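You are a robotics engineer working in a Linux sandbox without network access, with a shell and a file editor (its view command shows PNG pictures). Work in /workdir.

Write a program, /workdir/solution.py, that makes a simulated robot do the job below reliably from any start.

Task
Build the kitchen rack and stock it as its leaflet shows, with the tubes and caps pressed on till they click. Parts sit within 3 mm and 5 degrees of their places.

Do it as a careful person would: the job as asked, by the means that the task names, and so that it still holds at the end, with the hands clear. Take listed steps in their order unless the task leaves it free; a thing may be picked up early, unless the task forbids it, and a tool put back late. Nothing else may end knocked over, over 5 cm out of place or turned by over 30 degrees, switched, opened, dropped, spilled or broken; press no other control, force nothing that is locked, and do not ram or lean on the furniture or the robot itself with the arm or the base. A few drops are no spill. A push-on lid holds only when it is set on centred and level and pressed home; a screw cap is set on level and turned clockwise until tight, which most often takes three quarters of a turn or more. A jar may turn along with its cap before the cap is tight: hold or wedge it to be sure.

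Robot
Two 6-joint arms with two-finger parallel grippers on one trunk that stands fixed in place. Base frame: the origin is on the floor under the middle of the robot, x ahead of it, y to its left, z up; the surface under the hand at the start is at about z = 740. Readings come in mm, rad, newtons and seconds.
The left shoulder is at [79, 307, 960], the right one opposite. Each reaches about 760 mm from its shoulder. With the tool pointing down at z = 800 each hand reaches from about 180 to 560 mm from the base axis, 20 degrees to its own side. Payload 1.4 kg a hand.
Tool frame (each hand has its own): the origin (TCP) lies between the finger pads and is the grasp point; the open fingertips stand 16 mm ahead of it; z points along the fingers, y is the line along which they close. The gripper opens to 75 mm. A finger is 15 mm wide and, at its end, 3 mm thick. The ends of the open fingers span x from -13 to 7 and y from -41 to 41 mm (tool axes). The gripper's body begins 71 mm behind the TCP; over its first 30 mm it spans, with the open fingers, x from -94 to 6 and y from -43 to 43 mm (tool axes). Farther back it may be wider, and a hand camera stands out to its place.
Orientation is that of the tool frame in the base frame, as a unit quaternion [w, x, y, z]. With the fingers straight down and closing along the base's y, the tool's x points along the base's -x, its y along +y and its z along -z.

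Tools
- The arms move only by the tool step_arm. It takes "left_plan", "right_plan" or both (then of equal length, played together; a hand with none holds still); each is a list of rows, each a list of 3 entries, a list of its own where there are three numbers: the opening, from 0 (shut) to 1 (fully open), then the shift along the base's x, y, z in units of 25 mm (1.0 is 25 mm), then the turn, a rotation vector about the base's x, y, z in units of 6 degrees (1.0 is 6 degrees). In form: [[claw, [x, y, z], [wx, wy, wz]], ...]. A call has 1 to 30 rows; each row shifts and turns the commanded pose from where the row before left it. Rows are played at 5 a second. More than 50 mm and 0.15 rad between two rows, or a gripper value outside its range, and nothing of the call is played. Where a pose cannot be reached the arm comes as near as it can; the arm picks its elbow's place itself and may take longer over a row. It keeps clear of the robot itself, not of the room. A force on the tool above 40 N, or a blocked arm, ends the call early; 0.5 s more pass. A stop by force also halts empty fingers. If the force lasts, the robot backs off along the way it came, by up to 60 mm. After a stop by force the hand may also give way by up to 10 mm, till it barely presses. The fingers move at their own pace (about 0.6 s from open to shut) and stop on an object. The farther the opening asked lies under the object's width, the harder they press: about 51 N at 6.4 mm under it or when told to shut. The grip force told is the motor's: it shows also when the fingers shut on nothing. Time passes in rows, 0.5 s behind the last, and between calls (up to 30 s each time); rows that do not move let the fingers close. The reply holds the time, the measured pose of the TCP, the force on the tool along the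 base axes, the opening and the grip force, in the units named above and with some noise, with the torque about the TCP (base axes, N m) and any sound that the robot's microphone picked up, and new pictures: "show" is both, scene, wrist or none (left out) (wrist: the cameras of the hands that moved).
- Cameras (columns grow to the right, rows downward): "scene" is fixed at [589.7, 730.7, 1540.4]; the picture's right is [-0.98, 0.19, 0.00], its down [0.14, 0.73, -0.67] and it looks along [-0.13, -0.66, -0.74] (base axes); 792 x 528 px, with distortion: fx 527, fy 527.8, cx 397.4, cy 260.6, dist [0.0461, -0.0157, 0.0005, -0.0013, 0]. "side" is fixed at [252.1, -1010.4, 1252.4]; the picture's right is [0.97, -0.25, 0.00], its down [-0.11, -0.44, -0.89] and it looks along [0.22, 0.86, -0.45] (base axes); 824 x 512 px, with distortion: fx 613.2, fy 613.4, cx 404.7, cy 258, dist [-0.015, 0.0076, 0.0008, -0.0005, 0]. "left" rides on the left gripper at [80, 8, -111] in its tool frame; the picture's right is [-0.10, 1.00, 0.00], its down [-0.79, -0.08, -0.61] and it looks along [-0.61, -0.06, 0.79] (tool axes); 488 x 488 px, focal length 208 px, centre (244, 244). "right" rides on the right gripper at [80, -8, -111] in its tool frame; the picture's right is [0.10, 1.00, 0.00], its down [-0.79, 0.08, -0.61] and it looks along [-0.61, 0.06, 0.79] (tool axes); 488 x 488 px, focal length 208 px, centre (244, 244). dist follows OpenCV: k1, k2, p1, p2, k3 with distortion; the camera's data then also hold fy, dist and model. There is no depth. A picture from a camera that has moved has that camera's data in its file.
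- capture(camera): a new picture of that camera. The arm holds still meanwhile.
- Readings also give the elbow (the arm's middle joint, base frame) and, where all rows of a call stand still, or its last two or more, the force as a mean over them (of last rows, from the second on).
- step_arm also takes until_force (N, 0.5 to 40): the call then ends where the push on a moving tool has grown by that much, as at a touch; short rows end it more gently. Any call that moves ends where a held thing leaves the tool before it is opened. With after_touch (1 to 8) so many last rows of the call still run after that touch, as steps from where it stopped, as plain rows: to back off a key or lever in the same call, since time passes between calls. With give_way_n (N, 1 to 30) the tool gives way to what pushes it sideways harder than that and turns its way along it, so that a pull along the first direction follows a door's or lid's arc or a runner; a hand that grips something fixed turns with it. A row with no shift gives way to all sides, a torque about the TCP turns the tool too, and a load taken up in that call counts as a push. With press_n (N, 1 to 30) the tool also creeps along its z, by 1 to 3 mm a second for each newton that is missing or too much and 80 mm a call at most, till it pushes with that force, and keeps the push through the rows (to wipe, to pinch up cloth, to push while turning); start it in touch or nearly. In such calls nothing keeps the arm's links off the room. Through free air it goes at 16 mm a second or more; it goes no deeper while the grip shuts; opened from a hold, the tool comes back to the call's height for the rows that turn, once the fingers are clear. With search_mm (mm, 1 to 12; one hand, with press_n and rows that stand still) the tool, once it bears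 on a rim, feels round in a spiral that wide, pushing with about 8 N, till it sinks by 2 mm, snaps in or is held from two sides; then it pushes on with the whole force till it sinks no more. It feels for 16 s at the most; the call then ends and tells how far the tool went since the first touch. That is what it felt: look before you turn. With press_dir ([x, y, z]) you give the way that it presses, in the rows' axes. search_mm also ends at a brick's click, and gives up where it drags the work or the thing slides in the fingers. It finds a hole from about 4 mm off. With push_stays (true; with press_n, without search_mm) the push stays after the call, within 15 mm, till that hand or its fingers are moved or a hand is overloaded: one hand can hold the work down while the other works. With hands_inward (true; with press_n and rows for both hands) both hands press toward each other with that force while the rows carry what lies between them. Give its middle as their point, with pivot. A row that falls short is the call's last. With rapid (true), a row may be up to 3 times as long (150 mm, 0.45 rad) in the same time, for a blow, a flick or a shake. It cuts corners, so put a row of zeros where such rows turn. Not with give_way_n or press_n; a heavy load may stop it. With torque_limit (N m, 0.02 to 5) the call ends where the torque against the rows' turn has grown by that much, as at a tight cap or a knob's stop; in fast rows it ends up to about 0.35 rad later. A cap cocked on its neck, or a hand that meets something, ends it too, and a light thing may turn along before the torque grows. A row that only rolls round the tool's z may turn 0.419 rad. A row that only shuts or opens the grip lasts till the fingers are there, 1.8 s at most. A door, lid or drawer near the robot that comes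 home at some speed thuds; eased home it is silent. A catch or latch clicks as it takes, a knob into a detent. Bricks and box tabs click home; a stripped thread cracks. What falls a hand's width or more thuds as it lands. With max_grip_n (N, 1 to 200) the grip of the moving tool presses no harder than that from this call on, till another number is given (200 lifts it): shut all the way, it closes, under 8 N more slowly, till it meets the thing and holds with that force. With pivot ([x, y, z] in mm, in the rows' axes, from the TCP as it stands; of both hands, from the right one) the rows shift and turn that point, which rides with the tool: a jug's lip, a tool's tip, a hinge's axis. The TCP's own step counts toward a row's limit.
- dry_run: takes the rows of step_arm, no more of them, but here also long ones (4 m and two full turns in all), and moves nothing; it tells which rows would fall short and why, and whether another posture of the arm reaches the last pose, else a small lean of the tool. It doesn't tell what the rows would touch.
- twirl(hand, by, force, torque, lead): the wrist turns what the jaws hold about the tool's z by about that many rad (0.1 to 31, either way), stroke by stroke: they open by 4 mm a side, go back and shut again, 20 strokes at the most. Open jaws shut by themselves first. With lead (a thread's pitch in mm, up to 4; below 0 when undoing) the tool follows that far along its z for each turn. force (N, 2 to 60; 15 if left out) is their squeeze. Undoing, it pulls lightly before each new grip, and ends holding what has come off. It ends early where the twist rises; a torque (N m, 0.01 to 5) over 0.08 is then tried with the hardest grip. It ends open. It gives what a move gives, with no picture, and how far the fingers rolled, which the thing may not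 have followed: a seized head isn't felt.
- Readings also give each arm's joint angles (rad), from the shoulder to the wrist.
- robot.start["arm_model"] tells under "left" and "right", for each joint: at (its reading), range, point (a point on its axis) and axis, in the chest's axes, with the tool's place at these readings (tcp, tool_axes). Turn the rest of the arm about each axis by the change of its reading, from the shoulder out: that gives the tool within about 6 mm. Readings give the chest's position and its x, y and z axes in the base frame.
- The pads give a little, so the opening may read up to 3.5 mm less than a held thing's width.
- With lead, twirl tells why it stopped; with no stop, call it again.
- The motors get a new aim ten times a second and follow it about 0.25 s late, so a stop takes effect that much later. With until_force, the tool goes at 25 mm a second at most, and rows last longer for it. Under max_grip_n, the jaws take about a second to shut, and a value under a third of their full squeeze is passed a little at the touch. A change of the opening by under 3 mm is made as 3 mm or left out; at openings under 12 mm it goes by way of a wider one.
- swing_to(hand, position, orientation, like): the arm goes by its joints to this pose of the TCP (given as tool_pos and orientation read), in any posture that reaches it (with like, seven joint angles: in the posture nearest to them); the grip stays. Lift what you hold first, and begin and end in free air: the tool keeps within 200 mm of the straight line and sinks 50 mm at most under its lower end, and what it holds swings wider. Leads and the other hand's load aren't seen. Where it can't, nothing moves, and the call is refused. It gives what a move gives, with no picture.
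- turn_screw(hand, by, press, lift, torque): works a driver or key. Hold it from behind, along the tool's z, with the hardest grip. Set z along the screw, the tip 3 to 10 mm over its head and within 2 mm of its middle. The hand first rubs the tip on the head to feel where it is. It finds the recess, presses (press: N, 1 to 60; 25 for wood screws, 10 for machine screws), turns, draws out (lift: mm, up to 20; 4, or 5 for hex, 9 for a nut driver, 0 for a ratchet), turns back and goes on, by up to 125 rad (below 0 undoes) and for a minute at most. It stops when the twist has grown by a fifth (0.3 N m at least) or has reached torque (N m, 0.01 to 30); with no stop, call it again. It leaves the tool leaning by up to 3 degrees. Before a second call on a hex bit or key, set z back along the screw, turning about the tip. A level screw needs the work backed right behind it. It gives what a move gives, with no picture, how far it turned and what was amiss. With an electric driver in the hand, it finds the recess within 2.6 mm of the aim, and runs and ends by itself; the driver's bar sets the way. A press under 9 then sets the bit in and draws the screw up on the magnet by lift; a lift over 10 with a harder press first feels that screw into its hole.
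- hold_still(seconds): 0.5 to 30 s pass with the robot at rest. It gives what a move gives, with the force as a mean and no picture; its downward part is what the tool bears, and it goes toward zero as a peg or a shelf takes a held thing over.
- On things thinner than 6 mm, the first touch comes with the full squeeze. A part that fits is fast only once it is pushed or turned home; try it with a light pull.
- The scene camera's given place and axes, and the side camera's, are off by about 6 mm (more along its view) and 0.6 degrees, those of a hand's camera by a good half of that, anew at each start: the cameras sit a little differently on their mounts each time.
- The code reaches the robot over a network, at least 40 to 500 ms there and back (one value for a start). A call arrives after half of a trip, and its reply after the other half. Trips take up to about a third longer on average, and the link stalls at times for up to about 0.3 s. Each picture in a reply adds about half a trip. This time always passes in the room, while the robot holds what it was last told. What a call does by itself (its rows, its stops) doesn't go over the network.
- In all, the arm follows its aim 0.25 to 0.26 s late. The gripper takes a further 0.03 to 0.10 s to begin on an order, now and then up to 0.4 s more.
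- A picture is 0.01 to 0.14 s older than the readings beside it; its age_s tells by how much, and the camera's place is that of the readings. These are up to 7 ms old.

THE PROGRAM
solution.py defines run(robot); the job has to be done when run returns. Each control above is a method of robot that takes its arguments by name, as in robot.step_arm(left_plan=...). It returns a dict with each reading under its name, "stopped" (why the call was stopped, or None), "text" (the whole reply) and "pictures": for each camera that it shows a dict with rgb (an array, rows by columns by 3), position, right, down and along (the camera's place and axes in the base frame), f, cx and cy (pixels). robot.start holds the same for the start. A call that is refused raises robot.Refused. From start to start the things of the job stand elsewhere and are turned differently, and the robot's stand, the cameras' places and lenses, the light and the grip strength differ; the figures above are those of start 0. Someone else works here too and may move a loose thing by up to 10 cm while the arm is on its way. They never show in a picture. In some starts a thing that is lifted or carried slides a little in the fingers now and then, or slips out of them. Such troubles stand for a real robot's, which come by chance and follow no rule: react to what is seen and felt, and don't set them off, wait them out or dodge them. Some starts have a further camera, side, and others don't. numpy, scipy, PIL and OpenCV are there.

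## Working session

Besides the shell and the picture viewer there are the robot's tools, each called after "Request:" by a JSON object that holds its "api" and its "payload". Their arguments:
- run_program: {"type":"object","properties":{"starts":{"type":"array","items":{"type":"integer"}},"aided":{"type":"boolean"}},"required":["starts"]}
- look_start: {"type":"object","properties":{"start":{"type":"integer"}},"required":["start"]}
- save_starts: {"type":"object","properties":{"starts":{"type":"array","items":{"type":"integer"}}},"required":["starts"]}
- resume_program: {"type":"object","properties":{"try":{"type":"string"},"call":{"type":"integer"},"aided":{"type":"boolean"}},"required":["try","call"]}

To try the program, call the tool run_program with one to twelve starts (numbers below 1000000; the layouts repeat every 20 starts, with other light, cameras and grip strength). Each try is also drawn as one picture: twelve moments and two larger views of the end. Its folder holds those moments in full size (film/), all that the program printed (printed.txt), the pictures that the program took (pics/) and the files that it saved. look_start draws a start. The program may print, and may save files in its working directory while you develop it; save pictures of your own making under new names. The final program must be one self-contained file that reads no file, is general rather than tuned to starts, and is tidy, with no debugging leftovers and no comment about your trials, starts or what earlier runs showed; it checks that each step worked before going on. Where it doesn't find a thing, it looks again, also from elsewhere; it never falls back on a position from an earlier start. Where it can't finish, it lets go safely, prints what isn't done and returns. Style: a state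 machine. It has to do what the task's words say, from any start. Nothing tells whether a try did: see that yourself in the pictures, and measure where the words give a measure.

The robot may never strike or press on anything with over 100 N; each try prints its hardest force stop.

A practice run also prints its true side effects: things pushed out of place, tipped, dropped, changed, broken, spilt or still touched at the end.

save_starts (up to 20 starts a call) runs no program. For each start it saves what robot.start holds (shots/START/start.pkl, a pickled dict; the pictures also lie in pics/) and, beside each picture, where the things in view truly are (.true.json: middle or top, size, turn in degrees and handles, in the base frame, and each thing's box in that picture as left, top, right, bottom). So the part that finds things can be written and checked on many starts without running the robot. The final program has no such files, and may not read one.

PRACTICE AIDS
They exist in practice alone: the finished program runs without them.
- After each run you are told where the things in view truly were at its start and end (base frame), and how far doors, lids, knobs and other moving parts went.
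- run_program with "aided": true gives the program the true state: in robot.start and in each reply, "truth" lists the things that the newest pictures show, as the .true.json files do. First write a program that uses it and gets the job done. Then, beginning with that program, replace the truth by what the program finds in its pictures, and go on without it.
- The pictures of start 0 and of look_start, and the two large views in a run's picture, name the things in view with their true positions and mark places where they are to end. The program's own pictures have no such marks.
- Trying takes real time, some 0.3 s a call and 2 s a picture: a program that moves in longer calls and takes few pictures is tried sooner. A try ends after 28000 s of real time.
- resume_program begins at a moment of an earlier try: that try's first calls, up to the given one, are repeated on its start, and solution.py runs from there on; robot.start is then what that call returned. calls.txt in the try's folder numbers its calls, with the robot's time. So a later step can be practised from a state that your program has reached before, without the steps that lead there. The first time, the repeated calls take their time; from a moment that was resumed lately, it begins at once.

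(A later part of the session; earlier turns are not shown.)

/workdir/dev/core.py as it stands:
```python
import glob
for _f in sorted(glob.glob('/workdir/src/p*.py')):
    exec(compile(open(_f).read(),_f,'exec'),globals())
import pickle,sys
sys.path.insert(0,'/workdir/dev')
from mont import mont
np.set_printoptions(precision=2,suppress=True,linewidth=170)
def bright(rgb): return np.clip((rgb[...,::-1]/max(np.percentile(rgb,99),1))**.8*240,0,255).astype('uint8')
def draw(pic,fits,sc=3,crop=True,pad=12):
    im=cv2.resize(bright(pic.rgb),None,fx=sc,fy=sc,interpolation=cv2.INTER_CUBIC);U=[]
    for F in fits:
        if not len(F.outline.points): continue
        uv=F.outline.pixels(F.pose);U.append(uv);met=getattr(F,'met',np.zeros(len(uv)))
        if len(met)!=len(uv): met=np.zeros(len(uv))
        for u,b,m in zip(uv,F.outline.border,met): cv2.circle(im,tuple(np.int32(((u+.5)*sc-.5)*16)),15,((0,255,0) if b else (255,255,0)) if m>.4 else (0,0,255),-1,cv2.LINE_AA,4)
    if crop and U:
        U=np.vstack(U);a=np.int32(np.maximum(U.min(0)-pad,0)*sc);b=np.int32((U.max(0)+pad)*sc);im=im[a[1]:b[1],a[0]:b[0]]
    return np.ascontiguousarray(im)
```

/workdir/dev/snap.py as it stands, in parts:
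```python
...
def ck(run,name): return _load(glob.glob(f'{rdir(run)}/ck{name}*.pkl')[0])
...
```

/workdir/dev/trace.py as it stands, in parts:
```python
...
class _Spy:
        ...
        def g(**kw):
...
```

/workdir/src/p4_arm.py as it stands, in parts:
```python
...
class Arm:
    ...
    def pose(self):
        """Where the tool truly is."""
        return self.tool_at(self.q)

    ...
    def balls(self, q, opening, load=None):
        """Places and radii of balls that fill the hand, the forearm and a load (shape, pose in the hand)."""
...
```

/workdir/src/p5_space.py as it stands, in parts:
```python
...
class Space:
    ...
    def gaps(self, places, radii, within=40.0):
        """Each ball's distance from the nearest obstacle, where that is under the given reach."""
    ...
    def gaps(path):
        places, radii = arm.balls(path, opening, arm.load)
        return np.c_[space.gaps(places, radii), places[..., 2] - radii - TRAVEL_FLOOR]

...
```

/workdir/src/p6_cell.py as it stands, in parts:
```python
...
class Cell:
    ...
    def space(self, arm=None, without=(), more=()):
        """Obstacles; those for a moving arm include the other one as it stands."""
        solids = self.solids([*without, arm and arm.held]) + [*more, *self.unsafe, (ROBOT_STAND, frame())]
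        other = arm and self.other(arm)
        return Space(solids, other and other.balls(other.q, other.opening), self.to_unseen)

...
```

```bash
cd /workdir; cat src/p6z_scout.py
```

```text
# ---------------------------------------------------------------- keeping track of the parts

STOCK = {"base": 1, "orange shelf": 1, "pink box": 1, "blue box": 1, "yellow box": 1, "beige shelf": 1,
         "cap": 4, "long tube": 4, "short tube": 4}
UNKNOWN = (300, 60)
OVERVIEWS = [(300, 380, 20, 10), (480, 380, 25, 22), (500, 230, -20, 25), (320, 180, -15, 8)]
CAP_OVER = shift(z=CAP_HEIGHT) @ spin(0, np.pi)


class Part(Thing):
    """A part of the job. Its evidence tells that a tube is a long one, or that a cap's mouth is where it is taken to be."""

    def __init__(self, belief, kind, pose, doubt, evidence):
        super().__init__(belief, kind, SHAPES[kind], pose, doubt)
        self.sightings, self.evidence = 1, evidence

    @property
    def sure(self):
        return self.sightings >= 2 and (abs(self.evidence) > 1.1 or not self.shape.small)

    @property
    def middle(self):
        return apply(self.pose, self.shape.middle[None])[0]

    @property
    def upright(self):
        return bool(abs(self.pose[2, 2]) > 0.7)

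    @property
    def raised(self):
        """Whether it lies on something other than the table."""
        rest = min(ways_to_lie(self.kind), key=lambda way: abs(way[2, 2] - self.upright))
        return bool(self.middle[2] > apply(rest, self.shape.middle[None])[0, 2] + 3.5)


class Scout(Cell):
    """Finds the parts on the table, and finds them again when they have moved or fallen."""

    def __init__(self, robot):
        super().__init__(robot)
        self.bare, self.lost, self.losses = np.zeros(TABLE_GRID.shape[:2]), {}, 0
        self.probe = Thing(self.belief, "probe", None, frame(), np.ones(6))
        for arm in self.arms:
            self.measure(self.picture(robot.start, arm.camera), arm.fingers)

    @property
    def loose(self):
        return [p for p in self.parts if p.parent is None]

    @property
    def rack(self):
        return next(p for p in self.parts if p.kind == "base")

    @property
    def hands(self):
        return [arm.fingers for arm in self.arms]

    def carried_by(self, tray):
        return [p for p in self.parts if p.parent is tray]

    def whole(self, part):
        """The part with all that it carries."""
        return [part] + [each for p in self.carried_by(part) for each in self.whole(p)]

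    def lacking(self):
        return [kind for kind, n in STOCK.items() if sum(p.kind == kind and p.sure for p in self.parts) < n]

    def lose(self, part):
        """Notes where a part was last known; till it has been sought, the arms keep well above that place."""
        self.parts.remove(part)
        self.losses += 1
        terrain = Terrain(self.solids(), part.shape, part.middle)
        top = terrain.height(terrain.place + around(24) * np.arange(0, 100, 8)[:, None, None]).max()
        self.lost.setdefault(part.kind, terrain.place + Z * top)
        if part.parent is not None:
            self.unsafe.append((slab(130, 130, 55), frame(p=terrain.place + Z * top)))

    def colours(self, picture, kind, but=None):
        """Other things are left out of the rating, unless they lie behind the part."""
        def behind(thing):
            eye, target = apply(inverse(thing.pose), np.array([picture.camera.place, but.middle]))
            return norm(target - eye) < thing.shape.depth(eye, unit(target - eye)[None])[0] < np.inf

        others = [p for p in self.parts if p is not but and not (but and but.raised and behind(p))]
        return Colours(picture, kind, picture.covered(others + self.hands))

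    def review(self, picture, part):
        """Checks a loose part against a picture: True if it is seen, False if it is gone, None if that can't be told."""
        if norm(part.place - picture.camera.place) > 650 or self.carried_by(part):
            return None
        fit = self.fit(picture, part, [Slip(lying_doubt(part.kind, part.pose, 10, 8, *(4, 4) * part.raised), 0.12)])
        if fit.count == 0:
            return None
        verdict = self.colours(picture, part.kind, part).judge(picture.camera.pose @ fit.pose)
        mirrors = part.shape.shiny and part.raised
        if fit.good and (mirrors or verdict.filled > (0.45, 0.2, 0.08)[part.sure + int(fit.quality > 0.65)]):
            fit.accept()
            part.sightings = min(part.sightings + (verdict.in_view > 0.5), 3)
            if part.shape.small and verdict.in_view > 0.75 and abs(part.evidence) < 2.5:
                (self.weigh_mouth if part.kind == "cap" else self.weigh_length)(picture, part)
            return True
        if verdict.in_view < 0.7 or (part.sure and fit.quality > (0.35 if verdict.filled > 0.2 else 0.55)):
            return None
        part.sightings = min(part.sightings - 1, 1)
        if part.sightings <= 0 or verdict.filled < 0.2:
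            self.lose(part)
        return False

    def weigh_length(self, picture, tube):
        """Adds what the colours and the edges at a tube's ends tell of its length."""
        vote, poses = self.colours(picture, tube.kind, tube).tube_lengths(tube.pose)
        vote = 0.6 * (vote - 0.15)
        for sign, (kind, pose) in zip((1, -1), poses.items()):
            fit = Fit(picture, self.probe_at(kind, pose, lying_doubt(kind, pose, 3, 3)), self.screens(tube))
            for end in (1, -1) if fit.count else ():
                weight = fit.outline.weight * (end * fit.outline.points[:, 2] > SHAPES[kind].high[2] - 0.01)
                vote += sign * 1.3 * weight @ (fit.met - 0.4) / max(weight.sum(), 2)
        tube.evidence += np.clip(vote, -1, 1)
        kind = "long tube" if tube.evidence > 0 else "short tube"
        if kind != tube.kind:
            tube.kind, tube.shape = kind, SHAPES[kind]
            tube.put(poses[kind], lying_doubt(kind, poses[kind], *UNKNOWN))
            self.first_fit(picture, tube).accept()

    def weigh_mouth(self, picture, cap):
        """Adds what a cap's nearer end tells of the way round that it lies: its mouth is dark within."""
        pose = inverse(picture.camera.pose) @ cap.pose
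        facing = unit(inverse(pose)[:3, 3] - cap.shape.middle)[2]
        if abs(facing) > 0.45:
            end = Z * CAP_HEIGHT * (facing > 0)
            inner, outer = (picture.lookup(picture.light, apply(pose, end + around(12) * r)).mean() for r in (4, 10))
            cap.evidence += np.sign(facing) * np.clip((inner / outer - 0.87) / 0.1, -1, 1)
        if cap.evidence < 0:
            cap.local, cap.evidence = cap.local @ CAP_OVER, -cap.evidence
            self.belief.replace(cap.at, self.belief.columns(cap.at, adjoint(inverse(CAP_OVER))))

    def probe_at(self, kind, pose, doubt):
        self.probe.shape = SHAPES[kind]
        self.probe.put(pose, doubt)
        return self.probe

    def first_fit(self, picture, thing):
        return Fit(picture, thing, self.screens(thing), roughly_there=True)

    def take_up(self, picture, kind, pose, doubt, evidence):
        part = Part(self.belief, kind, pose, doubt, evidence)
        self.parts.append(part)
        self.first_fit(picture, part).accept()
        return part

    def discover(self, picture, kind, rest, odd):
        """Takes up the parts of a kind that lie in this way on the table and are not yet known."""
        colours, small = self.colours(picture, kind), SHAPES[kind].small
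        for pose in guesses(colours, rest, 12 if small else 3):
            if Space(self.solids()).gaps(apply(pose, colours.shape.middle[None]), 0)[0] < 6:
                continue
            if family(kind) == "tube":
                vote, poses = colours.tube_lengths(pose)
                kind = "long tube" if vote > 0 else "short tube"
                pose = poses[kind]
            doubt = lying_doubt(kind, pose, *UNKNOWN)
            fit = self.first_fit(picture, self.probe_at(kind, pose, doubt))
            verdict = self.colours(picture, kind).judge(picture.camera.pose @ fit.pose)
            if small:
                stands_out = verdict.worst_border > 0.35 or (kind != "cap" and fit.quality > 0.75 and verdict.worst_border > 0.08)
                found = fit.quality > (0.72 if kind == "cap" else 0.5) and verdict.filled > 0.55 and stands_out
            else:
                found = fit.quality > 0.68 and verdict.worst_filled > 0.5 and verdict.spill < (0.8 if odd else 0.4)
            if found and verdict.in_view > (0.75 if small else 0.55):
                part = self.take_up(picture, kind, pose, doubt, 2.5 * (kind == "cap" and not odd))
                if family(kind) == "tube":
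                    self.weigh_length(picture, part)
                if not small:
                    break

    def discover_fallen(self, picture, kind, place):
        """Takes up a part that fell near a place, however it lies or leans on what is there."""
        shape, known, found = SHAPES[kind], Space(self.solids()), []
        terrain = Terrain(self.solids(), shape, place)
        covered = picture.covered([p for p in self.parts if p.kind == "cap"] + self.hands)
        if shape.shiny:
            rater = Contours(picture, kind, covered | self.known_edges(picture))
        else:
            rater = Colours(picture, kind, covered, anywhere=True)
        for rest, lean in itertools.product(ways_to_lie(kind), (0, 12)):
            for pose in guesses(rater, rest, 10, terrain, lean * DEG) if not (lean and shape.small and rest[2, 2] > 0.5) else ():
                doubt = lying_doubt(kind, pose, *UNKNOWN, 2 + lean, 0.5 + lean)
                for _ in range(2):
                    start, fit = pose, self.first_fit(picture, self.probe_at(kind, pose, doubt))
                    pose = picture.camera.pose @ fit.pose
                sunk, gap = (terrain.lower(pose) - pose)[2, 3], clearance(known, shape, pose)
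                if fit.count > shape.radius / 4 + 12 and sunk > -12 and -7 < gap < (5 if lean else np.inf):
                    found.append((fit.quality - lean / 200, rater.rate(pose[None])[0], start, doubt))
        for quality, rating, pose, doubt in sorted(found, key=lambda each: -each[0] - each[1]):
            if quality > least_quality(kind) + 0.15 and rating > 0.25:
                return self.take_up(picture, kind, pose, doubt, {"long tube": 3, "short tube": -3}.get(kind, 0))

    def known_edges(self, picture):
        """The pixels at which the known parts have their edges."""
        mask, to_camera = np.zeros(picture.light.shape, np.uint8), inverse(picture.camera.pose)
        for part in self.parts:
            pose = to_camera @ part.pose
            outline = Outline(picture, part.shape, pose, [(shape, to_camera @ at) for shape, at in self.screens(part)])
            along = outline.normal[:, ::-1] * (1, -1) * outline.half[:, None] * 1.3
            cv2.polylines(mask, np.int32(np.stack([outline.pixels(pose) + s * along for s in (1, -1)], 1) + 0.5), False, 1, 4)
        return mask > 0

    def best_matches(self, picture):
        """The loose parts that together fit a picture best; one false first match would mislead a camera that is in doubt."""
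        def chain(parts):
            score, matched = 0, []
            with self.belief.on_trial():
                for part in parts:
                    fit = self.fit(picture, part)
                    if fit.good and fit.quality > 0.6:
                        fit.accept()
                        score += (fit.quality - 0.4) * fit.count ** 0.5 - 0.05 * fit.surprise ** 2
                        matched.append(part)
            return score, matched

        counts = {p: self.fit(picture, p).count for p in self.loose if norm(p.place - picture.camera.place) < 650}
        near = sorted((p for p in counts if counts[p] > 0), key=lambda p: -counts[p])
        best = (0, [])
        for first in near[:8]:
            if len(best[1]) < max(3, 0.7 * len(near)):
                best = max(best, chain([first] + [p for p in near if p is not first]), key=lambda each: each[0])
        return best[1]

    def scan(self, picture, odd=False, first=()):
        """Takes in all that a picture shows of the table; odd also looks for parts that have fallen."""
        for part in dict.fromkeys([*first, *sorted(self.loose, key=lambda p: (not p.sure, -p.shape.radius))]):
            self.review(picture, part)
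        picture.silhouettes.clear()
        for kind, place in self.lost.items():
            if odd and sum(p.kind == kind for p in self.parts) < STOCK[kind]:
                self.discover_fallen(picture, kind, place)
        for kind in dict.fromkeys(k.replace("long", "short") for k in self.lacking()):
            for rest in ways_to_lie(kind)[:None if odd else 1]:
                self.discover(picture, kind, rest, odd)
        local = apply(inverse(picture.camera.pose), TABLE_GRID)
        clear = picture.wood * ~picture.covered(self.hands)
        self.bare = np.maximum(self.bare, picture.lookup(clear, local) * (norm(local) < 800))

    def inspect(self, target, distance, odd=False, toward=None):
        """Scans a picture of a place, taken along the given way or from a side that is chosen by chance."""
        toward = aimed(self.rng.uniform(0, 2 * np.pi), 20 * DEG)[:3, 2] if toward is None else toward
        for arm in sorted(self.arms, key=lambda arm: -arm.side * (target[1] + self.rng.normal() * 50)):
            with contextlib.suppress(Trouble):
                return self.scan(self.view(arm, target, distance, toward), odd)

    def examine(self, part):
        """Takes a closer look at a part; a cap that lies on its side is seen from one of its ends."""
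        if part.kind == "cap" and not part.upright:
            self.inspect(part.middle, 250, toward=part.pose[:3, 2] * self.rng.choice((-1, 1)) - Z)
        else:
            self.inspect(part.middle, 290)

    def overview(self, first):
        """Scans the whole table from above, from one arm's end to the other's; False if the pictures disagree."""
        self.play(first, hold=1)
        for arm, views in (first, OVERVIEWS), (self.other(first), OVERVIEWS[::-1]):
            for x, y, azimuth, tilt in views:
                with contextlib.suppress(Trouble):
                    self.park(self.other(arm))
                    self.travel(arm, shift(x, y * arm.side, 1005) @ aimed(azimuth * arm.side * DEG, tilt * DEG))
                    picture = self.look(arm)
                    self.measure(picture, arm.fingers)
                    self.scan(picture, first=self.best_matches(picture))
        if self.losses > 3 or sum(p.sure for p in self.parts) < 14:
            return False
        self.survey()
        return self.losses <= 6

    def survey(self):
        """Looks again, and from elsewhere, until every part is known for sure."""
        places = [np.array([x, y, TABLE_Z]) for y in (420, 150, -420, -150) for x in (360, 620)]
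        asked = collections.Counter()
        for _ in range(32):
            lacking = [family(kind) for kind in self.lacking()]
            if not lacking:
                break
            for kind in "long tube", "short tube":
                tubes = [p for p in self.loose if p.kind == kind and p.sure]
                if sum(p.kind == kind and p.sure for p in self.parts) > STOCK[kind] and "tube" in lacking:
                    min(tubes, key=lambda p: abs(p.evidence)).evidence *= 0.1
            unsure = [p for p in self.loose if not p.sure and family(p.kind) in lacking]
            lost = [kind for kind in self.lost if family(kind) in lacking and asked[kind] < 5 + asked["table"] // 2]
            if unsure and asked[unsure[0]] >= 5:
                self.parts.remove(unsure[0])
            elif unsure:
                asked[unsure[0]] += 1
                self.examine(unsure[0])
            elif lost:
                aside = self.rng.normal(size=3) * (20, 20, 0) * min(asked[lost[0]], 3)
                asked[lost[0]] += 1
                self.inspect(self.lost[lost[0]] + aside, 280 if SHAPES[lost[0]].small else 330, odd=True)
            else:
                asked["table"] += 1
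                self.inspect(places[asked["table"] % len(places)] + self.rng.normal(size=3) * (40, 60, 0), 330, odd=True)
        self.lost, self.unsafe = {kind: place for kind, place in self.lost.items() if kind in self.lacking()}, []
        for part in self.loose:
            if not part.sure and part.kind not in self.lacking():
                self.parts.remove(part)

    def relocate(self, picture, thing, whole, poses, doubt):
        """Tries poses of a whole for the one at which a thing on it best fits a picture; False if none does."""
        def fit_at(pose):
            whole.put(pose, doubt)
            return Fit(picture, thing, self.screens(thing))

        fit = fit_at(poses[np.argmax([(fit.quality - 0.4) * fit.count for fit in map(fit_at, poses)])])
        found = fit.count > thing.shape.radius / 3 and fit.quality > least_quality(thing.kind) + 0.15
        if found:
            fit.accept()
        else:
            whole.put(poses[0], doubt)
        return found

    def find_rack(self):
        """Seeks the rack around where it stood, by the edges of its top tray; a bare base is checked like any loose part."""
        trays = [p for p in self.parts if family(p.kind) == "shelf" and p.parent is not None]
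        if any(p.parent is not None for p in self.parts):
            tray, offsets = max([self.rack, *trays], key=lambda p: p.place[2]), itertools.product(range(-120, 121, 30), repeat=2)
            poses = [moved(self.rack.local, (*offset, 0)) for offset in sorted(offsets, key=np.linalg.norm)]
            for arm in sorted(self.arms, key=lambda arm: -arm.side * tray.place[1]):
                with contextlib.suppress(Trouble):
                    if self.relocate(self.view(arm, tray.middle, 300, -Z), tray, self.rack, poses, spread(12, 0.2, 0.05, 10)):
                        break
        elif "base" not in self.lacking():
            self.rack.sightings = 1
        self.bumped = False

    def map_table(self):
        """Works out how far each place is from where the table has not been seen, and from where something may stand."""
        covered = Space(self.solids()).gaps(TABLE_GRID + 14 * Z, 0) < 12
        self.bare = np.maximum(self.bare, covered)
        doubtful = cv2.morphologyEx(cv2.medianBlur(np.uint8(self.bare < 0.6), 5), cv2.MORPH_OPEN, np.ones((7, 7), np.uint8)) > 0
        self.to_edge = distance_transform_edt(~doubtful) * GRID_STEP
        far = doubtful & ((TABLE_GRID[..., 0] > 600) | (np.abs(TABLE_GRID[..., 1]) > 680))
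        self.to_unseen = (distance_transform_edt(~far) - distance_transform_edt(far)) * GRID_STEP + 20
```

```bash
cd /workdir/dev; awk '/#653 stopped/,/== #664 .*take/' ../runs/039_start107/log.txt | cut -c1-200 | head -20; cat ../src/p5_space.py; python3 - <<'E'
from snap import *
import glob
print(sorted(glob.glob('/workdir/runs/039_start107/ck065*')))
job,st,n=ck('039_107','0657_find')
c=job.cell
for a in c.arms:
    pl,r=a.balls(a.q,a.opening);g=c.space(a).gaps(pl,r);print(a.name,a.pose[:3,3],g.min(),pl[g.argmin()],r[g.argmin()],(pl[:,2]-r).min())
print(c.unsafe,c.lost)
E
```

```text
   ?? #653 stopped in row 9 (left hand): the held thing left the tool; the commanded pose is now the measured one
   !! #653 t1190.5 stopped in row 9 (left hand): the held thing left the tool; the commanded pose is now the measured one 
bring: the yellow box slipped out
== #653 t1190.5 recover 
    #655 t1193.6  lead [-0.1 -0.5 -0.1] F[-0.9  0.1 -1.4] w75.0 g0.1
== #657 t1196.3 find_parts 
== #657 t1196.3 choose 
choose: not found: yellow box
== #657 t1196.3 recover 
== #659 t1228.6 find_parts 
  look #661 l 
  look #664 l 
== #664 t1248.7 choose 
== #664 t1248.7 take yellow box left cost -1.2 from [575.4 197.  740.8] to [370.   93.5 930. ] orange shelf grip 15 at [ 0.  0. 26.] open 75.0/75.0 z [0.15, -0.56, -0.82] -> z [0.58, -0.0, -0.82] x [-
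# ---------------------------------------------------------------- free space

ROBOT_STAND = Shape([block((-178, 178), (-440, 440), (780, 1020))], STEEL,
                    blocks=[(0, 0, 178, 440, 0, 780, 868), (60, 300, 70, 70, 70, 858, 1020)])
TRAVEL_FLOOR, UNSEEN_TOP = TABLE_Z + 58, TABLE_Z + 300


def on_grid(grid, places):
    """The values of a grid over the table, under these places."""
    at = (places[..., :2] - TABLE_GRID[0, 0, :2]) / GRID_STEP
    return map_coordinates(grid, np.moveaxis(at, -1, 0), order=1, mode="nearest")


class Space:
    """What an arm has to keep clear of: solids given as (shape, pose), the other arm's balls,
    and what may stand where the table was not seen, given as a grid of distances."""

    def __init__(self, solids, other_arm=None, to_unseen=None):
        self.solids = [(shape, inverse(pose)) for shape, pose in solids]
        self.other, self.to_unseen = other_arm, to_unseen

    def gaps(self, places, radii, within=40.0):
        """Each ball's distance from the nearest obstacle, where that is under the given reach."""
        flat = places.reshape(-1, 3)
        size = np.broadcast_to(radii, places.shape[:-1]).ravel()
        nearest = np.full(len(flat), np.inf)
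        low, high = flat.min(0) - within - size.max(), flat.max(0) + within + size.max()
        for shape, to_shape in self.solids:
            centre = -to_shape[:3, 3] @ to_shape[:3, :3]
            if norm(centre - np.clip(centre, low, high)) < shape.radius:
                local = flat @ to_shape[:3, :3].T + to_shape[:3, 3]
                near = np.flatnonzero(np.maximum(shape.low - local, local - shape.high).max(1) < within + size)
                nearest[near] = np.minimum(nearest[near], shape.distance(local[near]))
        if self.to_unseen is not None:
            nearest = np.minimum(nearest, outside(on_grid(self.to_unseen, flat), flat[:, 2] - UNSEEN_TOP))
        if self.other is not None:
            centres, sizes = self.other
            far, which = cKDTree(centres).query(flat, 3, distance_upper_bound=within + 110)
            nearest = np.minimum(nearest, (far - np.append(sizes, 0)[which]).min(1) - 15)
        return np.minimum(nearest - size, within).reshape(places.shape[:-1])


def clearance(space, shape, poses, within=40.0):
    """How far a solid is from all else, at each of these poses."""
    return space.gaps(apply(poses, shape.balls[:, :3]), shape.balls[:, 3], within=within).min(-1)


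def joint_path(a, b, step):
    """Joint angles from a to b, about step mm of the hand's way apart."""
    n = int(joint_distance(a, b) / step) + 2
    return a + np.linspace(0, 1, n)[:, None] * (b - a)


def joint_distance(a, b):
    return norm((a - b) * (550, 450, 380, 220, 200, 130))


def waypoints(arm, goal, rng):
    """Joint angles worth passing through: above and around both ends of a way, and with the arm drawn up between them."""
    nodes = []
    for end in (arm.q, goal):
        tool = arm.tool_at(end)
        inward = -unit((tool[:3, 3] - (60, 300 * arm.side, 0)) * (1, 1, 0))
        steps = [Z * up + inward * back for up, back in ((40, 0), (90, 20), (150, 50), (220, 110), (50, 70), (110, 140))]
        steps += [-80 * tool[:3, 2], 100 * Z, 170 * Z, *rng.uniform((-110, -110, 10), (110, 110, 220), (8, 3))]
        q, slack = arm.joints(moved(tool[None], np.array(steps)))
        nodes += list(q[slack > 3])
    for _ in range(30):
        high = arm.q + rng.uniform(-0.2, 1.2, 6) * (goal - arm.q)
        high[1:3] = rng.uniform(-0.3, 0.8), rng.uniform(1.5, 2.3)
        high[3] = rng.uniform(-0.3, 0.1) + (arm.q[1:4].sum() + goal[1:4].sum()) / 2 - high[1:3].sum()
        nodes.append(np.clip(high, JOINT_LOW + 0.05, JOINT_HIGH - 0.05))
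    return np.array(nodes)


def find_route(arm, goal, space, room, opening, rng):
    """Joint angles to pass from where the arm is to the goal, with this much room but near the ends; or None."""
    def gaps(path):
        places, radii = arm.balls(path, opening, arm.load)
        return np.c_[space.gaps(places, radii), places[..., 2] - radii - TRAVEL_FLOOR]

    def free(path):
        way = np.array([joint_distance(path, end) for end in ends])
        way = np.maximum(way[..., None] - 150 * (at_ends[:, None] > 15), 0)
        need = np.minimum((at_ends[:, None] - 2 + room / 250 * way).min(0), room)
        leans = upright and (arm.tool_at(path) @ arm.held.local)[:, 2, 2] < np.cos(40 * DEG)
        return (gaps(path) > need).all(1) & ~np.array(leans)

    ends, between = np.array([arm.q, goal]), waypoints(arm, goal, rng)
    at_ends, upright = gaps(ends), arm.held is not None and arm.held.shape.radius > 80
    nodes = np.vstack([ends, between[free(between)]])
    cost, checked = joint_distance(nodes[:, None], nodes) + 60, set()
    for _ in range(300):
        length, before = dijkstra(cost, False, 1, return_predecessors=True)
        if length[0] > 1e5:
            break
        way = [0]
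        while way[-1] != 1:
            way.append(before[way[-1]])
        for leg in zip(way, way[1:]):
            if leg not in checked and not free(joint_path(*nodes[list(leg)], 14)).all():
                cost[leg] = cost[leg[::-1]] = 1e6
                break
            checked.add(leg)
        else:
            return nodes[way]
    return None


['/workdir/runs/039_start107/ck0652_bring.pkl', '/workdir/runs/039_start107/ck0653_recover.pkl', '/workdir/runs/039_start107/ck0657_choose.pkl', '/workdir/runs/039_start107/ck0657_find_parts.pkl', '/workdir/runs/039_start107/ck0657_recover.pkl', '/workdir/runs/039_start107/ck0659_find_parts.pkl']
left [566.53 221.05 921.01] -38.72016961530869 [601.01 274.05 970.14] 13.0 902.501956626707
right [ 280.97 -521.24 1028.3 ] 40.0 [ 302.65 -510.71 1015.34] 1.53 1011.2192715395714
[(<core.Shape object at 0x7f50e51f9550>, array([[  1.  ,   0.  ,   0.  , 565.06],
       [  0.  ,   1.  ,   0.  , 219.62],
       [  0.  ,   0.  ,   1.  , 944.42],
       [  0.  ,   0.  ,   0.  ,   1.  ]]))] {'yellow box': array([565.06, 219.62, 944.42])}
```

```bash
cd /workdir; sed -n 85,163p src/p1_geometry.py; cat src/p4_arm.py | sed -n 45,99p; grep -n "def lying_doubt" -A10 src/*.py | cut -d- -f2- | cut -c1-170
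```

```text
def heading(v):
    return np.arctan2(v[..., 1], v[..., 0])


def angle_between(a, b):
    return np.arccos(np.clip((unit(a) * unit(b)).sum(-1), -1, 1))


def blend(A, B, n):
    """n poses from just after A up to B, with the origin on a straight line."""
    u = np.arange(1, n + 1)[:, None] / n
    turn = Rotation.from_matrix(B[:3, :3] @ A[:3, :3].T).as_rotvec()
    return frame(Rotation.from_rotvec(u * turn).as_matrix() @ A[:3, :3], A[:3, 3] + u * (B - A)[:3, 3])


# ---------------------------------------------------------------- arm kinematics

# The first joint is kept short of its end, where the arm would swing into the trunk.
JOINT_LOW = np.array([-2.583, -1.536, 0.035, -1.536, 0.035, -2.059])
JOINT_HIGH = np.array([1.12, 2.059, 3.054, 1.536, 3.107, 2.059])
JOINT_STIFFNESS = np.array([300, 320, 300, 15, 15, 15]) * 1000.0
UPPER_ARM, FOREARM, WRIST_DROP = 264.0, (245.0, 60.0), 74.0
FINGERS_DOWN = frame(np.diag([-1.0, 1, -1]))
WRIST_TO_TOOL = FINGERS_DOWN @ shift(44, 0, 166.3)


def link_frames(side, q):
    """Frames behind each of the six joints, then the tool's; side is 1 for left, -1 for right."""
    q = np.moveaxis(np.asarray(q, float), -1, 0)
    steps = (shift(60, 300 * side, 960) @ spin(2, -side * q[0]),
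             shift(20) @ spin(1, q[1]),
             shift(z=UPPER_ARM) @ spin(1, q[2] - np.pi / 2),
             shift(FOREARM[0], 0, FOREARM[1]) @ spin(1, q[3] - np.pi / 2),
             shift(z=-WRIST_DROP) @ spin(0, side * (q[4] - np.pi / 2)),
             spin(2, side * q[5]),
             WRIST_TO_TOOL)
    return list(itertools.accumulate(steps, np.matmul))


def joint_slack(q):
    """About how far (mm) the hand can go before a joint is at its end."""
    return 200 * np.minimum(q - JOINT_LOW, JOINT_HIGH - q).min(-1)


def joints_for(side, tool):
    """Joint angles for tool poses, and the slack (mm) left to full stretch or to a joint's end."""
    wrist = tool @ inverse(WRIST_TO_TOOL)
    w = wrist[..., :3, 3] - (60, 300 * side, 960)
    swing = heading(w)
    M = spin(2, -swing) @ wrist
    pitch = np.arctan2(M[..., 0, 2], M[..., 2, 2])
    lean = np.arcsin(np.clip(-M[..., 1, 2], -1, 1))
    roll = np.arctan2(M[..., 1, 0], M[..., 1, 1])
    r = np.hypot(w[..., 0], w[..., 1]) - 20 + WRIST_DROP * np.sin(pitch)
    z = w[..., 2] + WRIST_DROP * np.cos(pitch)
    a, b, span = UPPER_ARM, np.hypot(*FOREARM), np.hypot(r, z)
    d = np.clip(span, 30, a + b - 1e-6)
    rise = np.arctan2(z, r)
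    upper = np.pi / 2 - rise - np.arccos((a * a + d * d - b * b) / (2 * a * d))
    fore = np.arctan2(FOREARM[1], FOREARM[0]) - rise + np.arccos((b * b + d * d - a * a) / (2 * b * d))
    q = np.stack([-side * swing, upper, fore - upper + np.pi / 2, pitch - fore + np.pi / 2,
                  side * lean + np.pi / 2, side * roll], -1)
    return q, np.minimum(a + b - span, joint_slack(q))


def bearing_down(side, q, point, force):
    """The joint angles to command, so that the soft joints bear down with a force at a point of the tool."""
    signs, links = (-side, 1, 1, 1, side, side), link_frames(side, q)
    at = links[-1][..., :3, :3] @ point + links[-1][..., :3, 3]
    lift = [s * np.cross(T[..., :3, k], at - T[..., :3, 3])[..., 2] for T, k, s in zip(links, (2, 1, 1, 1, 0, 2), signs)]
    return q - np.stack(lift, -1) * force / JOINT_STIFFNESS


def aimed(azimuth, tilt, roll=0.0):
    """Tool turned from straight down: leaning by tilt toward azimuth, then about its closing normal."""
    return spin(2, azimuth) @ spin(0, roll) @ spin(1, -np.asarray(tilt, float)) @ FINGERS_DOWN



    def joint_errors(self, q):
        x = self.belief.x
        return x[self.offsets] + x[self.waves][:6] * np.sin(q) + x[self.waves][6:] * np.cos(q) - x[self.backlash] * self.lag

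    @property
    def foot(self):
        origin = shift(60, 300 * self.side, 920)
        return origin @ nudge(self.belief.x[self.footing]) @ inverse(origin)

    @property
    def links(self):
        return [self.foot @ T for T in link_frames(self.side, self.q + self.joint_errors(self.q))]

    @property
    def pose(self):
        """Where the tool truly is."""
        return self.tool_at(self.q)

    def tool_at(self, q):
        return self.foot @ link_frames(self.side, q + self.joint_errors(q))[-1] @ nudge(self.belief.x[self.rest])

    def jacobian(self):
        belief, signs = self.belief, (-self.side, 1, 1, 1, self.side, self.side)
        axes = np.array([s * adjoint(T)[:, 3 + k] for T, k, s in zip(self.links, (2, 1, 1, 1, 0, 2), signs)]).T
        J = belief.columns(self.offsets, axes)
        J[:, self.waves] = np.c_[axes * np.sin(self.q), axes * np.cos(self.q)]
        J[:, self.backlash] = -axes * self.lag
        J[:, self.footing] = adjoint(shift(60, 300 * self.side, 920))
        J[:, self.rest] = adjoint(self.pose)
        return J

    def joints(self, tool):
        """Joint readings at which the tool truly has these poses, and the slack left there."""
        q, slack = joints_for(self.side, inverse(self.foot) @ tool @ inverse(nudge(self.belief.x[self.rest])))
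        q = q - self.joint_errors(q - self.joint_errors(q))
        return q, np.minimum(slack, joint_slack(q))

    def reading_for(self, tool):
        return link_frames(self.side, self.joints(tool)[0])[-1]

    def balls(self, q, opening, load=None):
        """Places and radii of balls that fill the hand, the forearm and a load (shape, pose in the hand)."""
        hand = hand_balls(self.side, opening)
        if load is not None:
            hand = np.vstack([hand, np.c_[apply(load[1], load[0].balls[:, :3]), load[0].balls[:, 3]]])
        links = link_frames(self.side, q + self.joint_errors(q))
        places = [apply(self.tool_at(q), hand[:, :3]), apply(links[2], FOREARM_BALLS[:, :3]), apply(links[3], WRIST_BALLS[:, :3])]
        return np.concatenate(places, -2), np.r_[hand[:, 3], FOREARM_BALLS[:, 3], WRIST_BALLS[:, 3]]

    @property
    def load(self):
        return None if self.held is None else (self.held.shape, self.held.local)


src/p3z_finding.py:24:def lying_doubt(kind, pose, across, turn, rise=0.2, tilt=0.05):
25-    """Doubt in the pose of a part at rest; a round part's turn about its axis is of no account."""
26-    up = np.abs(pose[2, :3]) > 0.7
27-    turns = np.where(up, turn, tilt) * (1, 1, 0.001 if SHAPES[kind].small else 1)
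28-    return np.r_[np.where(up, rise, across), turns * DEG]
29-
30-
31-class Terrain:
32-    """The heights at which a falling part would meet the table or one of the solids, around a place."""
33-
34-    STEP, REACH = 2.5, 250
```

```bash
cd /workdir; awk '/^class Outline/,0' src/p3_vision.py
```

```text
class Outline:
    """The edges of a shape that a picture should show, with the shape at a pose in the camera's axes.

    Each edge may show a little off its true place, and more so on shiny metal: these are its biases.
    """

    def __init__(self, picture, shape, pose, screens):
        self.picture, self.shape = picture, shape
        eye = inverse(pose)[:3, 3]
        samples = shape.edges(eye)
        seen = picture.pixels(apply(pose, samples[0]), 4)[1]
        points, steps, edge, crease = (values[seen] for values in samples)
        at = apply(pose, points)
        along = picture.project(apply(pose, points + steps)) - picture.project(at)
        normal = unit(along)[:, ::-1] * (1, -1)
        aside = np.c_[normal, np.zeros(len(at))] * at[:, 2:] / picture.focal
        far = norm(at)
        own = shape.depth(eye, unit(np.vstack([at + 0.9 * aside, at - 0.9 * aside])) @ pose[:3, :3]).reshape(2, -1)
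        wide = unit(np.vstack([at + 2.5 * aside, at - 2.5 * aside]))
        other = np.full(len(wide), np.inf)
        for screen, screen_pose in screens:
            other = np.minimum(other, screen.depth(inverse(screen_pose)[:3, 3], wide @ screen_pose[:3, :3]))
        free = (own.max(0) > far - 2.5) & (other.reshape(2, -1).min(0) > far - 3)
        stands_out = (own.max(0) > far + 7) & (own.min(0) < far + 7)
        keep = free & (stands_out | crease) & (norm(along) > 0.15)
        outward = np.where(own[0] < own[1], -1, 1)
        self.points, self.normal = points[keep], (normal * outward[:, None])[keep]
        doubt = outward * np.where(crease | (not shape.shiny), 0.25, 0.9)
        self.biases = (edge[keep, None] == np.unique(edge[keep])) * doubt[keep, None]
        self.border = np.isinf(own.max(0))[keep]
        self.half = np.clip(norm(along), 0.7, 3.0)[keep]
        self.weight = np.where(self.border, 1.0, np.where(crease[keep] & shape.shiny, 1.5, 0.35)) * np.clip(norm(along)[keep], 0.3, 1.5) / 1.5

    def pixels(self, pose):
        return self.picture.project(apply(pose, self.points))

    def slopes(self, pose):
        """How each sample's pixel moves with a twist in the shape's axes."""
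        step = np.array([0.05] * 3 + [0.0005] * 3)
        return np.moveaxis((self.pixels(pose @ nudge(np.diag(step))) - self.pixels(pose)) / step[:, None, None], 0, -1)

    def scorer(self, pose, blur, reach):
        """A function that rates many poses near this one by how well the edges meet the picture."""
        picture, uv = self.picture, self.pixels(pose)
        low = np.clip(uv.min(0) - reach, 0, picture.size - 8).astype(int)
        high = np.clip(uv.max(0) + reach, low + 8, picture.size).astype(int)
        window = (slice(low[1], high[1]), slice(low[0], high[0]))
        field = np.pad(picture.edge_field(self.shape.colours, blur, 0.4, window), ((1, 1), (1, 1), (0, 0)))
        pick = np.unique(np.linspace(0, len(uv) - 1, 160).astype(int))
        (nx, ny), border = self.normal[pick].T, self.border[pick]
        mix = np.c_[-nx * border, -ny * border, nx * nx - 0.3, 2 * nx * ny, ny * ny - 0.3]
        mix = np.float32(mix * self.weight[pick, None] / self.weight[pick].sum())

        def score(poses):
            at = np.clip(picture.project(apply(poses, self.points[pick])) - low + 1.5, 0, high - low + 1).astype(int)
            return np.einsum("hsk,sk->h", field[at[..., 1], at[..., 0]], mix)
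        return score

    def find_edges(self, pose, reach):
        """Offsets along each normal at which the picture has an edge, and how sure each one is."""
        picture, uv = self.picture, self.pixels(pose)
        s = np.arange(-reach - 3.5, reach + 3.6, 0.5)
        along = self.normal[:, ::-1] * (1, -1) * self.half[:, None]
        grid = uv[:, None, None] + s[:, None, None] * self.normal[:, None, None]
        profile = picture.sample(picture.rgb, grid + np.linspace(-1, 1, 5)[:, None] * along[:, None, None]).mean(2)
        inner, outer = profile[:, 3:-6] + profile[:, 4:-5], profile[:, 5:-4] + profile[:, 6:-3]
        inner, outer = (inner + profile[:, 2:-7]) / 3, (outer + profile[:, 7:-2]) / 3
        level = norm(profile).mean(1, keepdims=True) + 5
        hue = norm(np.cross(inner, outer)) / level
        shade = np.abs(norm(outer) - norm(inner))
        strength = np.hypot(hue, shade * np.where(self.border, 0.2, 0.5)[:, None])
        before, here, after = strength[:, :-2], strength[:, 1:-1], strength[:, 2:]
        offset = s[5:-6] + 0.25 + 0.25 * np.clip((before - after) / np.minimum(before - 2 * here + after, -1e-6), -1, 1)
        floor = 0.012 * level + 0.25 * picture.noise
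        sure = ((here >= before) & (here > after)) * here ** 2 / (here ** 2 + floor ** 2)
        sure *= np.minimum(here / (strength.max(1, keepdims=True) + 1e-6) * 2, 1)
        inside = np.log(profile[:, 1:-10] + 2)
        off = [(inside[..., [0, 2]] - inside[..., 1:2] - picture.table_colour - c[:2]) / c[2:] for c in self.shape.colours]
        alike = np.exp(-0.125 * np.min([(o * o).sum(-1) for o in off], 0))
        return offset, sure * np.where(self.border[:, None], 0.3 + 0.7 * alike, 1)


class Fit:
    """The pose of a thing that best explains one picture, given what was believed before."""

    def __init__(self, picture, thing, screens, roughly_there=False):
        self.thing, self.quality, self.count = thing, 0.0, 0
        to_camera = inverse(picture.camera.pose)
        screens = [(shape, to_camera @ pose) for shape, pose in screens]
        self.start = to_camera @ thing.pose
        self.G = adjoint(inverse(thing.pose)) @ (thing.jacobian() - picture.camera.jacobian())
        self.prior = self.G @ thing.belief.P @ self.G.T + np.diag(spread(0.05, 0.05, 0.02, 0.02) ** 2)
        self.sight = np.r_[inverse(self.start)[:3, 3], 0, 0, 0]
        self.pixel = norm(self.sight) / picture.focal
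        self.cloud = self.prior
        if roughly_there:
            near = np.diag(spread(4, 4, 4.5, 4.5) ** 2) + np.outer(self.sight, self.sight) * 0.03 ** 2
            self.cloud = np.linalg.inv(np.linalg.inv(self.prior) + np.linalg.inv(near))
        self.step, self.surprise = np.zeros(6), 0.0
        for stage in (self.search, self.refine, self.refine):
            self.outline = Outline(picture, thing.shape, self.pose, screens)
            if self.outline.weight.sum() < 6:
                self.quality = self.count = 0.0
                return
            stage()

    @property
    def pose(self):
        return self.start @ nudge(self.step)

    def search(self):
        """Narrows a cloud of guesses down to the best, from coarse to fine."""
        slopes = self.outline.slopes(self.start)
        doubt = np.sqrt(np.percentile(np.einsum("sik,kl,sil->s", slopes, self.cloud, slopes), 80))
        if doubt < 1.0:
            return
        rng, root = np.random.default_rng(0), np.linalg.cholesky(self.cloud)
        guesses = rng.normal(size=(int(np.clip(200 * doubt, 400, 2500)), 6)) * 1.3
        blur = np.clip(doubt / 3, 1.2, 4)
        for width in (0.45, 0.3, 0.2, 0.12, 0.08):
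            score = self.outline.scorer(self.start, blur, 4 * doubt + 8)
            rating = score(self.start @ nudge(guesses @ root.T)) - 0.004 * (guesses ** 2).sum(1)
            best = guesses[np.argsort(-rating)[:20]]
            pairs = rng.integers(0, 20, (3, 350))
            fresh = best[pairs[0] // 2] + 0.6 * (best[pairs[1]] - best[pairs[2]])
            guesses = np.vstack([best, fresh + rng.normal(size=fresh.shape) * width * min(1, 3 / doubt)])
            blur = max(blur * 0.7, 0.8)
        self.step = root @ best[0]

    def refine(self):
        outline = self.outline
        offset, sure = outline.find_edges(self.pose, 3)
        J = np.c_[np.einsum("si,sik->sk", outline.normal, outline.slopes(self.pose)), outline.biases]
        state = np.r_[self.step, np.zeros(J.shape[1] - 6)]
        offset, stiffness = offset + (J @ state)[:, None], np.eye(len(state))
        stiffness[:6, :6] = np.linalg.inv(self.prior)
        scale = min(1, 40 / outline.weight.sum()) / 0.4 ** 2
        for width in (1.5, 1.1, 0.8, 0.7, 0.6):
            miss = offset - (J @ state)[:, None]
            vote = sure * np.exp(-0.5 * (miss / width) ** 2)
            total = vote.sum(1)
            weight = scale * outline.weight * total / (total + 0.15)
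            whole = J.T @ (J * weight[:, None]) + stiffness
            state += np.linalg.solve(whole, J.T @ (weight * (vote * miss).sum(1) / (total + 1e-9)) - stiffness @ state)
        self.step, self.information = state[:6], np.linalg.inv(np.linalg.inv(whole)[:6, :6]) - stiffness[:6, :6]
        self.met = (sure * (np.abs(miss) < 0.9)).max(1)
        self.quality = np.average(self.met, weights=outline.weight)
        self.count = outline.weight.sum()
        self.surprise = np.sqrt(self.step @ stiffness[:6, :6] @ self.step)

    def accept(self):
        """Takes the fit in, allowing for errors that all its edges share."""
        shared = np.diag((spread(0.3, 0.3, 0.15, 0.15) * self.pixel) ** 2)
        shared += np.outer(self.sight, self.sight) * (0.002 + 0.4 * self.pixel / self.thing.shape.radius) ** 2
        soften = np.linalg.inv(np.eye(6) + self.information @ shared)
        information = soften @ self.information
        stiffness = np.linalg.inv(self.prior)
        step = np.linalg.solve(stiffness + information, soften @ (stiffness + self.information) @ self.step)
        self.thing.belief.update(self.G, step, information)
```

```bash
cd /workdir/dev; sed -n '/^class Thing/,/^class [A-Z][a-z]*:/p' ../src/p[23]*.py | head -60; grep -n "def spread" -A3 ../src/*.py | cut -c1-200; grep -n "self.whole\|cell.whole\|carried_by" ../src/*.py | cut -c1-170
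```

```text
class Thing:
    """Anything with a pose, given in the world or in a parent (a hand or another thing)."""

    def __init__(self, belief, kind, shape, pose, doubt, parent=None):
        self.belief, self.kind, self.shape = belief, kind, shape
        self.local, self.parent, self.at = pose, parent, belief.add(doubt)
        belief.things.append(self)

    @property
    def pose(self):
        return self.local if self.parent is None else self.parent.pose @ self.local

    @property
    def place(self):
        return self.pose[:3, 3]

    def jacobian(self):
        J = self.belief.columns(self.at, adjoint(self.pose))
        return J if self.parent is None else J + self.parent.jacobian()

    def put(self, local, doubt, parent=None):
        self.local, self.parent = local, parent
        self.belief.forget(self.at, doubt)

    def loosen(self, doubt, axes=np.eye(4)):
        """Adds doubt, which is given along axes that have this pose on the thing."""
        root = adjoint(axes) * doubt
        self.belief.P[self.at, self.at] += root @ root.T


class Picture:
../src/p3_vision.py:59:def spread(across, up, tilt, turn):
../src/p3_vision.py-60-    """Doubt in a pose: mm across and along its z, degrees of tilt and of turn about its z."""
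../src/p3_vision.py-61-    return np.array([across, across, up, tilt * DEG, tilt * DEG, turn * DEG])
../src/p3_vision.py-62-
../src/p6z_scout.py:58:    def carried_by(self, tray):
../src/p6z_scout.py:63:        return [part] + [each for p in self.carried_by(part) for each in self.whole(p)]
../src/p6z_scout.py:89:        if norm(part.place - picture.camera.place) > 650 or self.carried_by(part):
../src/p7z_planner.py:253:        cell, whole, tows = self.cell, self.cell.whole(part), []
../src/p7z_planner.py:269:            rack = [(p.shape, end @ inverse(base.pose) @ p.pose) for p in cell.whole(base)]
../src/p7z_planner.py:320:        if off_site > 35 and not self.cell.carried_by(base):
../src/p8_skills.py:79:        return [move.tray] + below + [p for p in self.carried_by(move.tray) if p is not move.part]
../src/p8_skills.py:259:        if self.carried_by(part):
```

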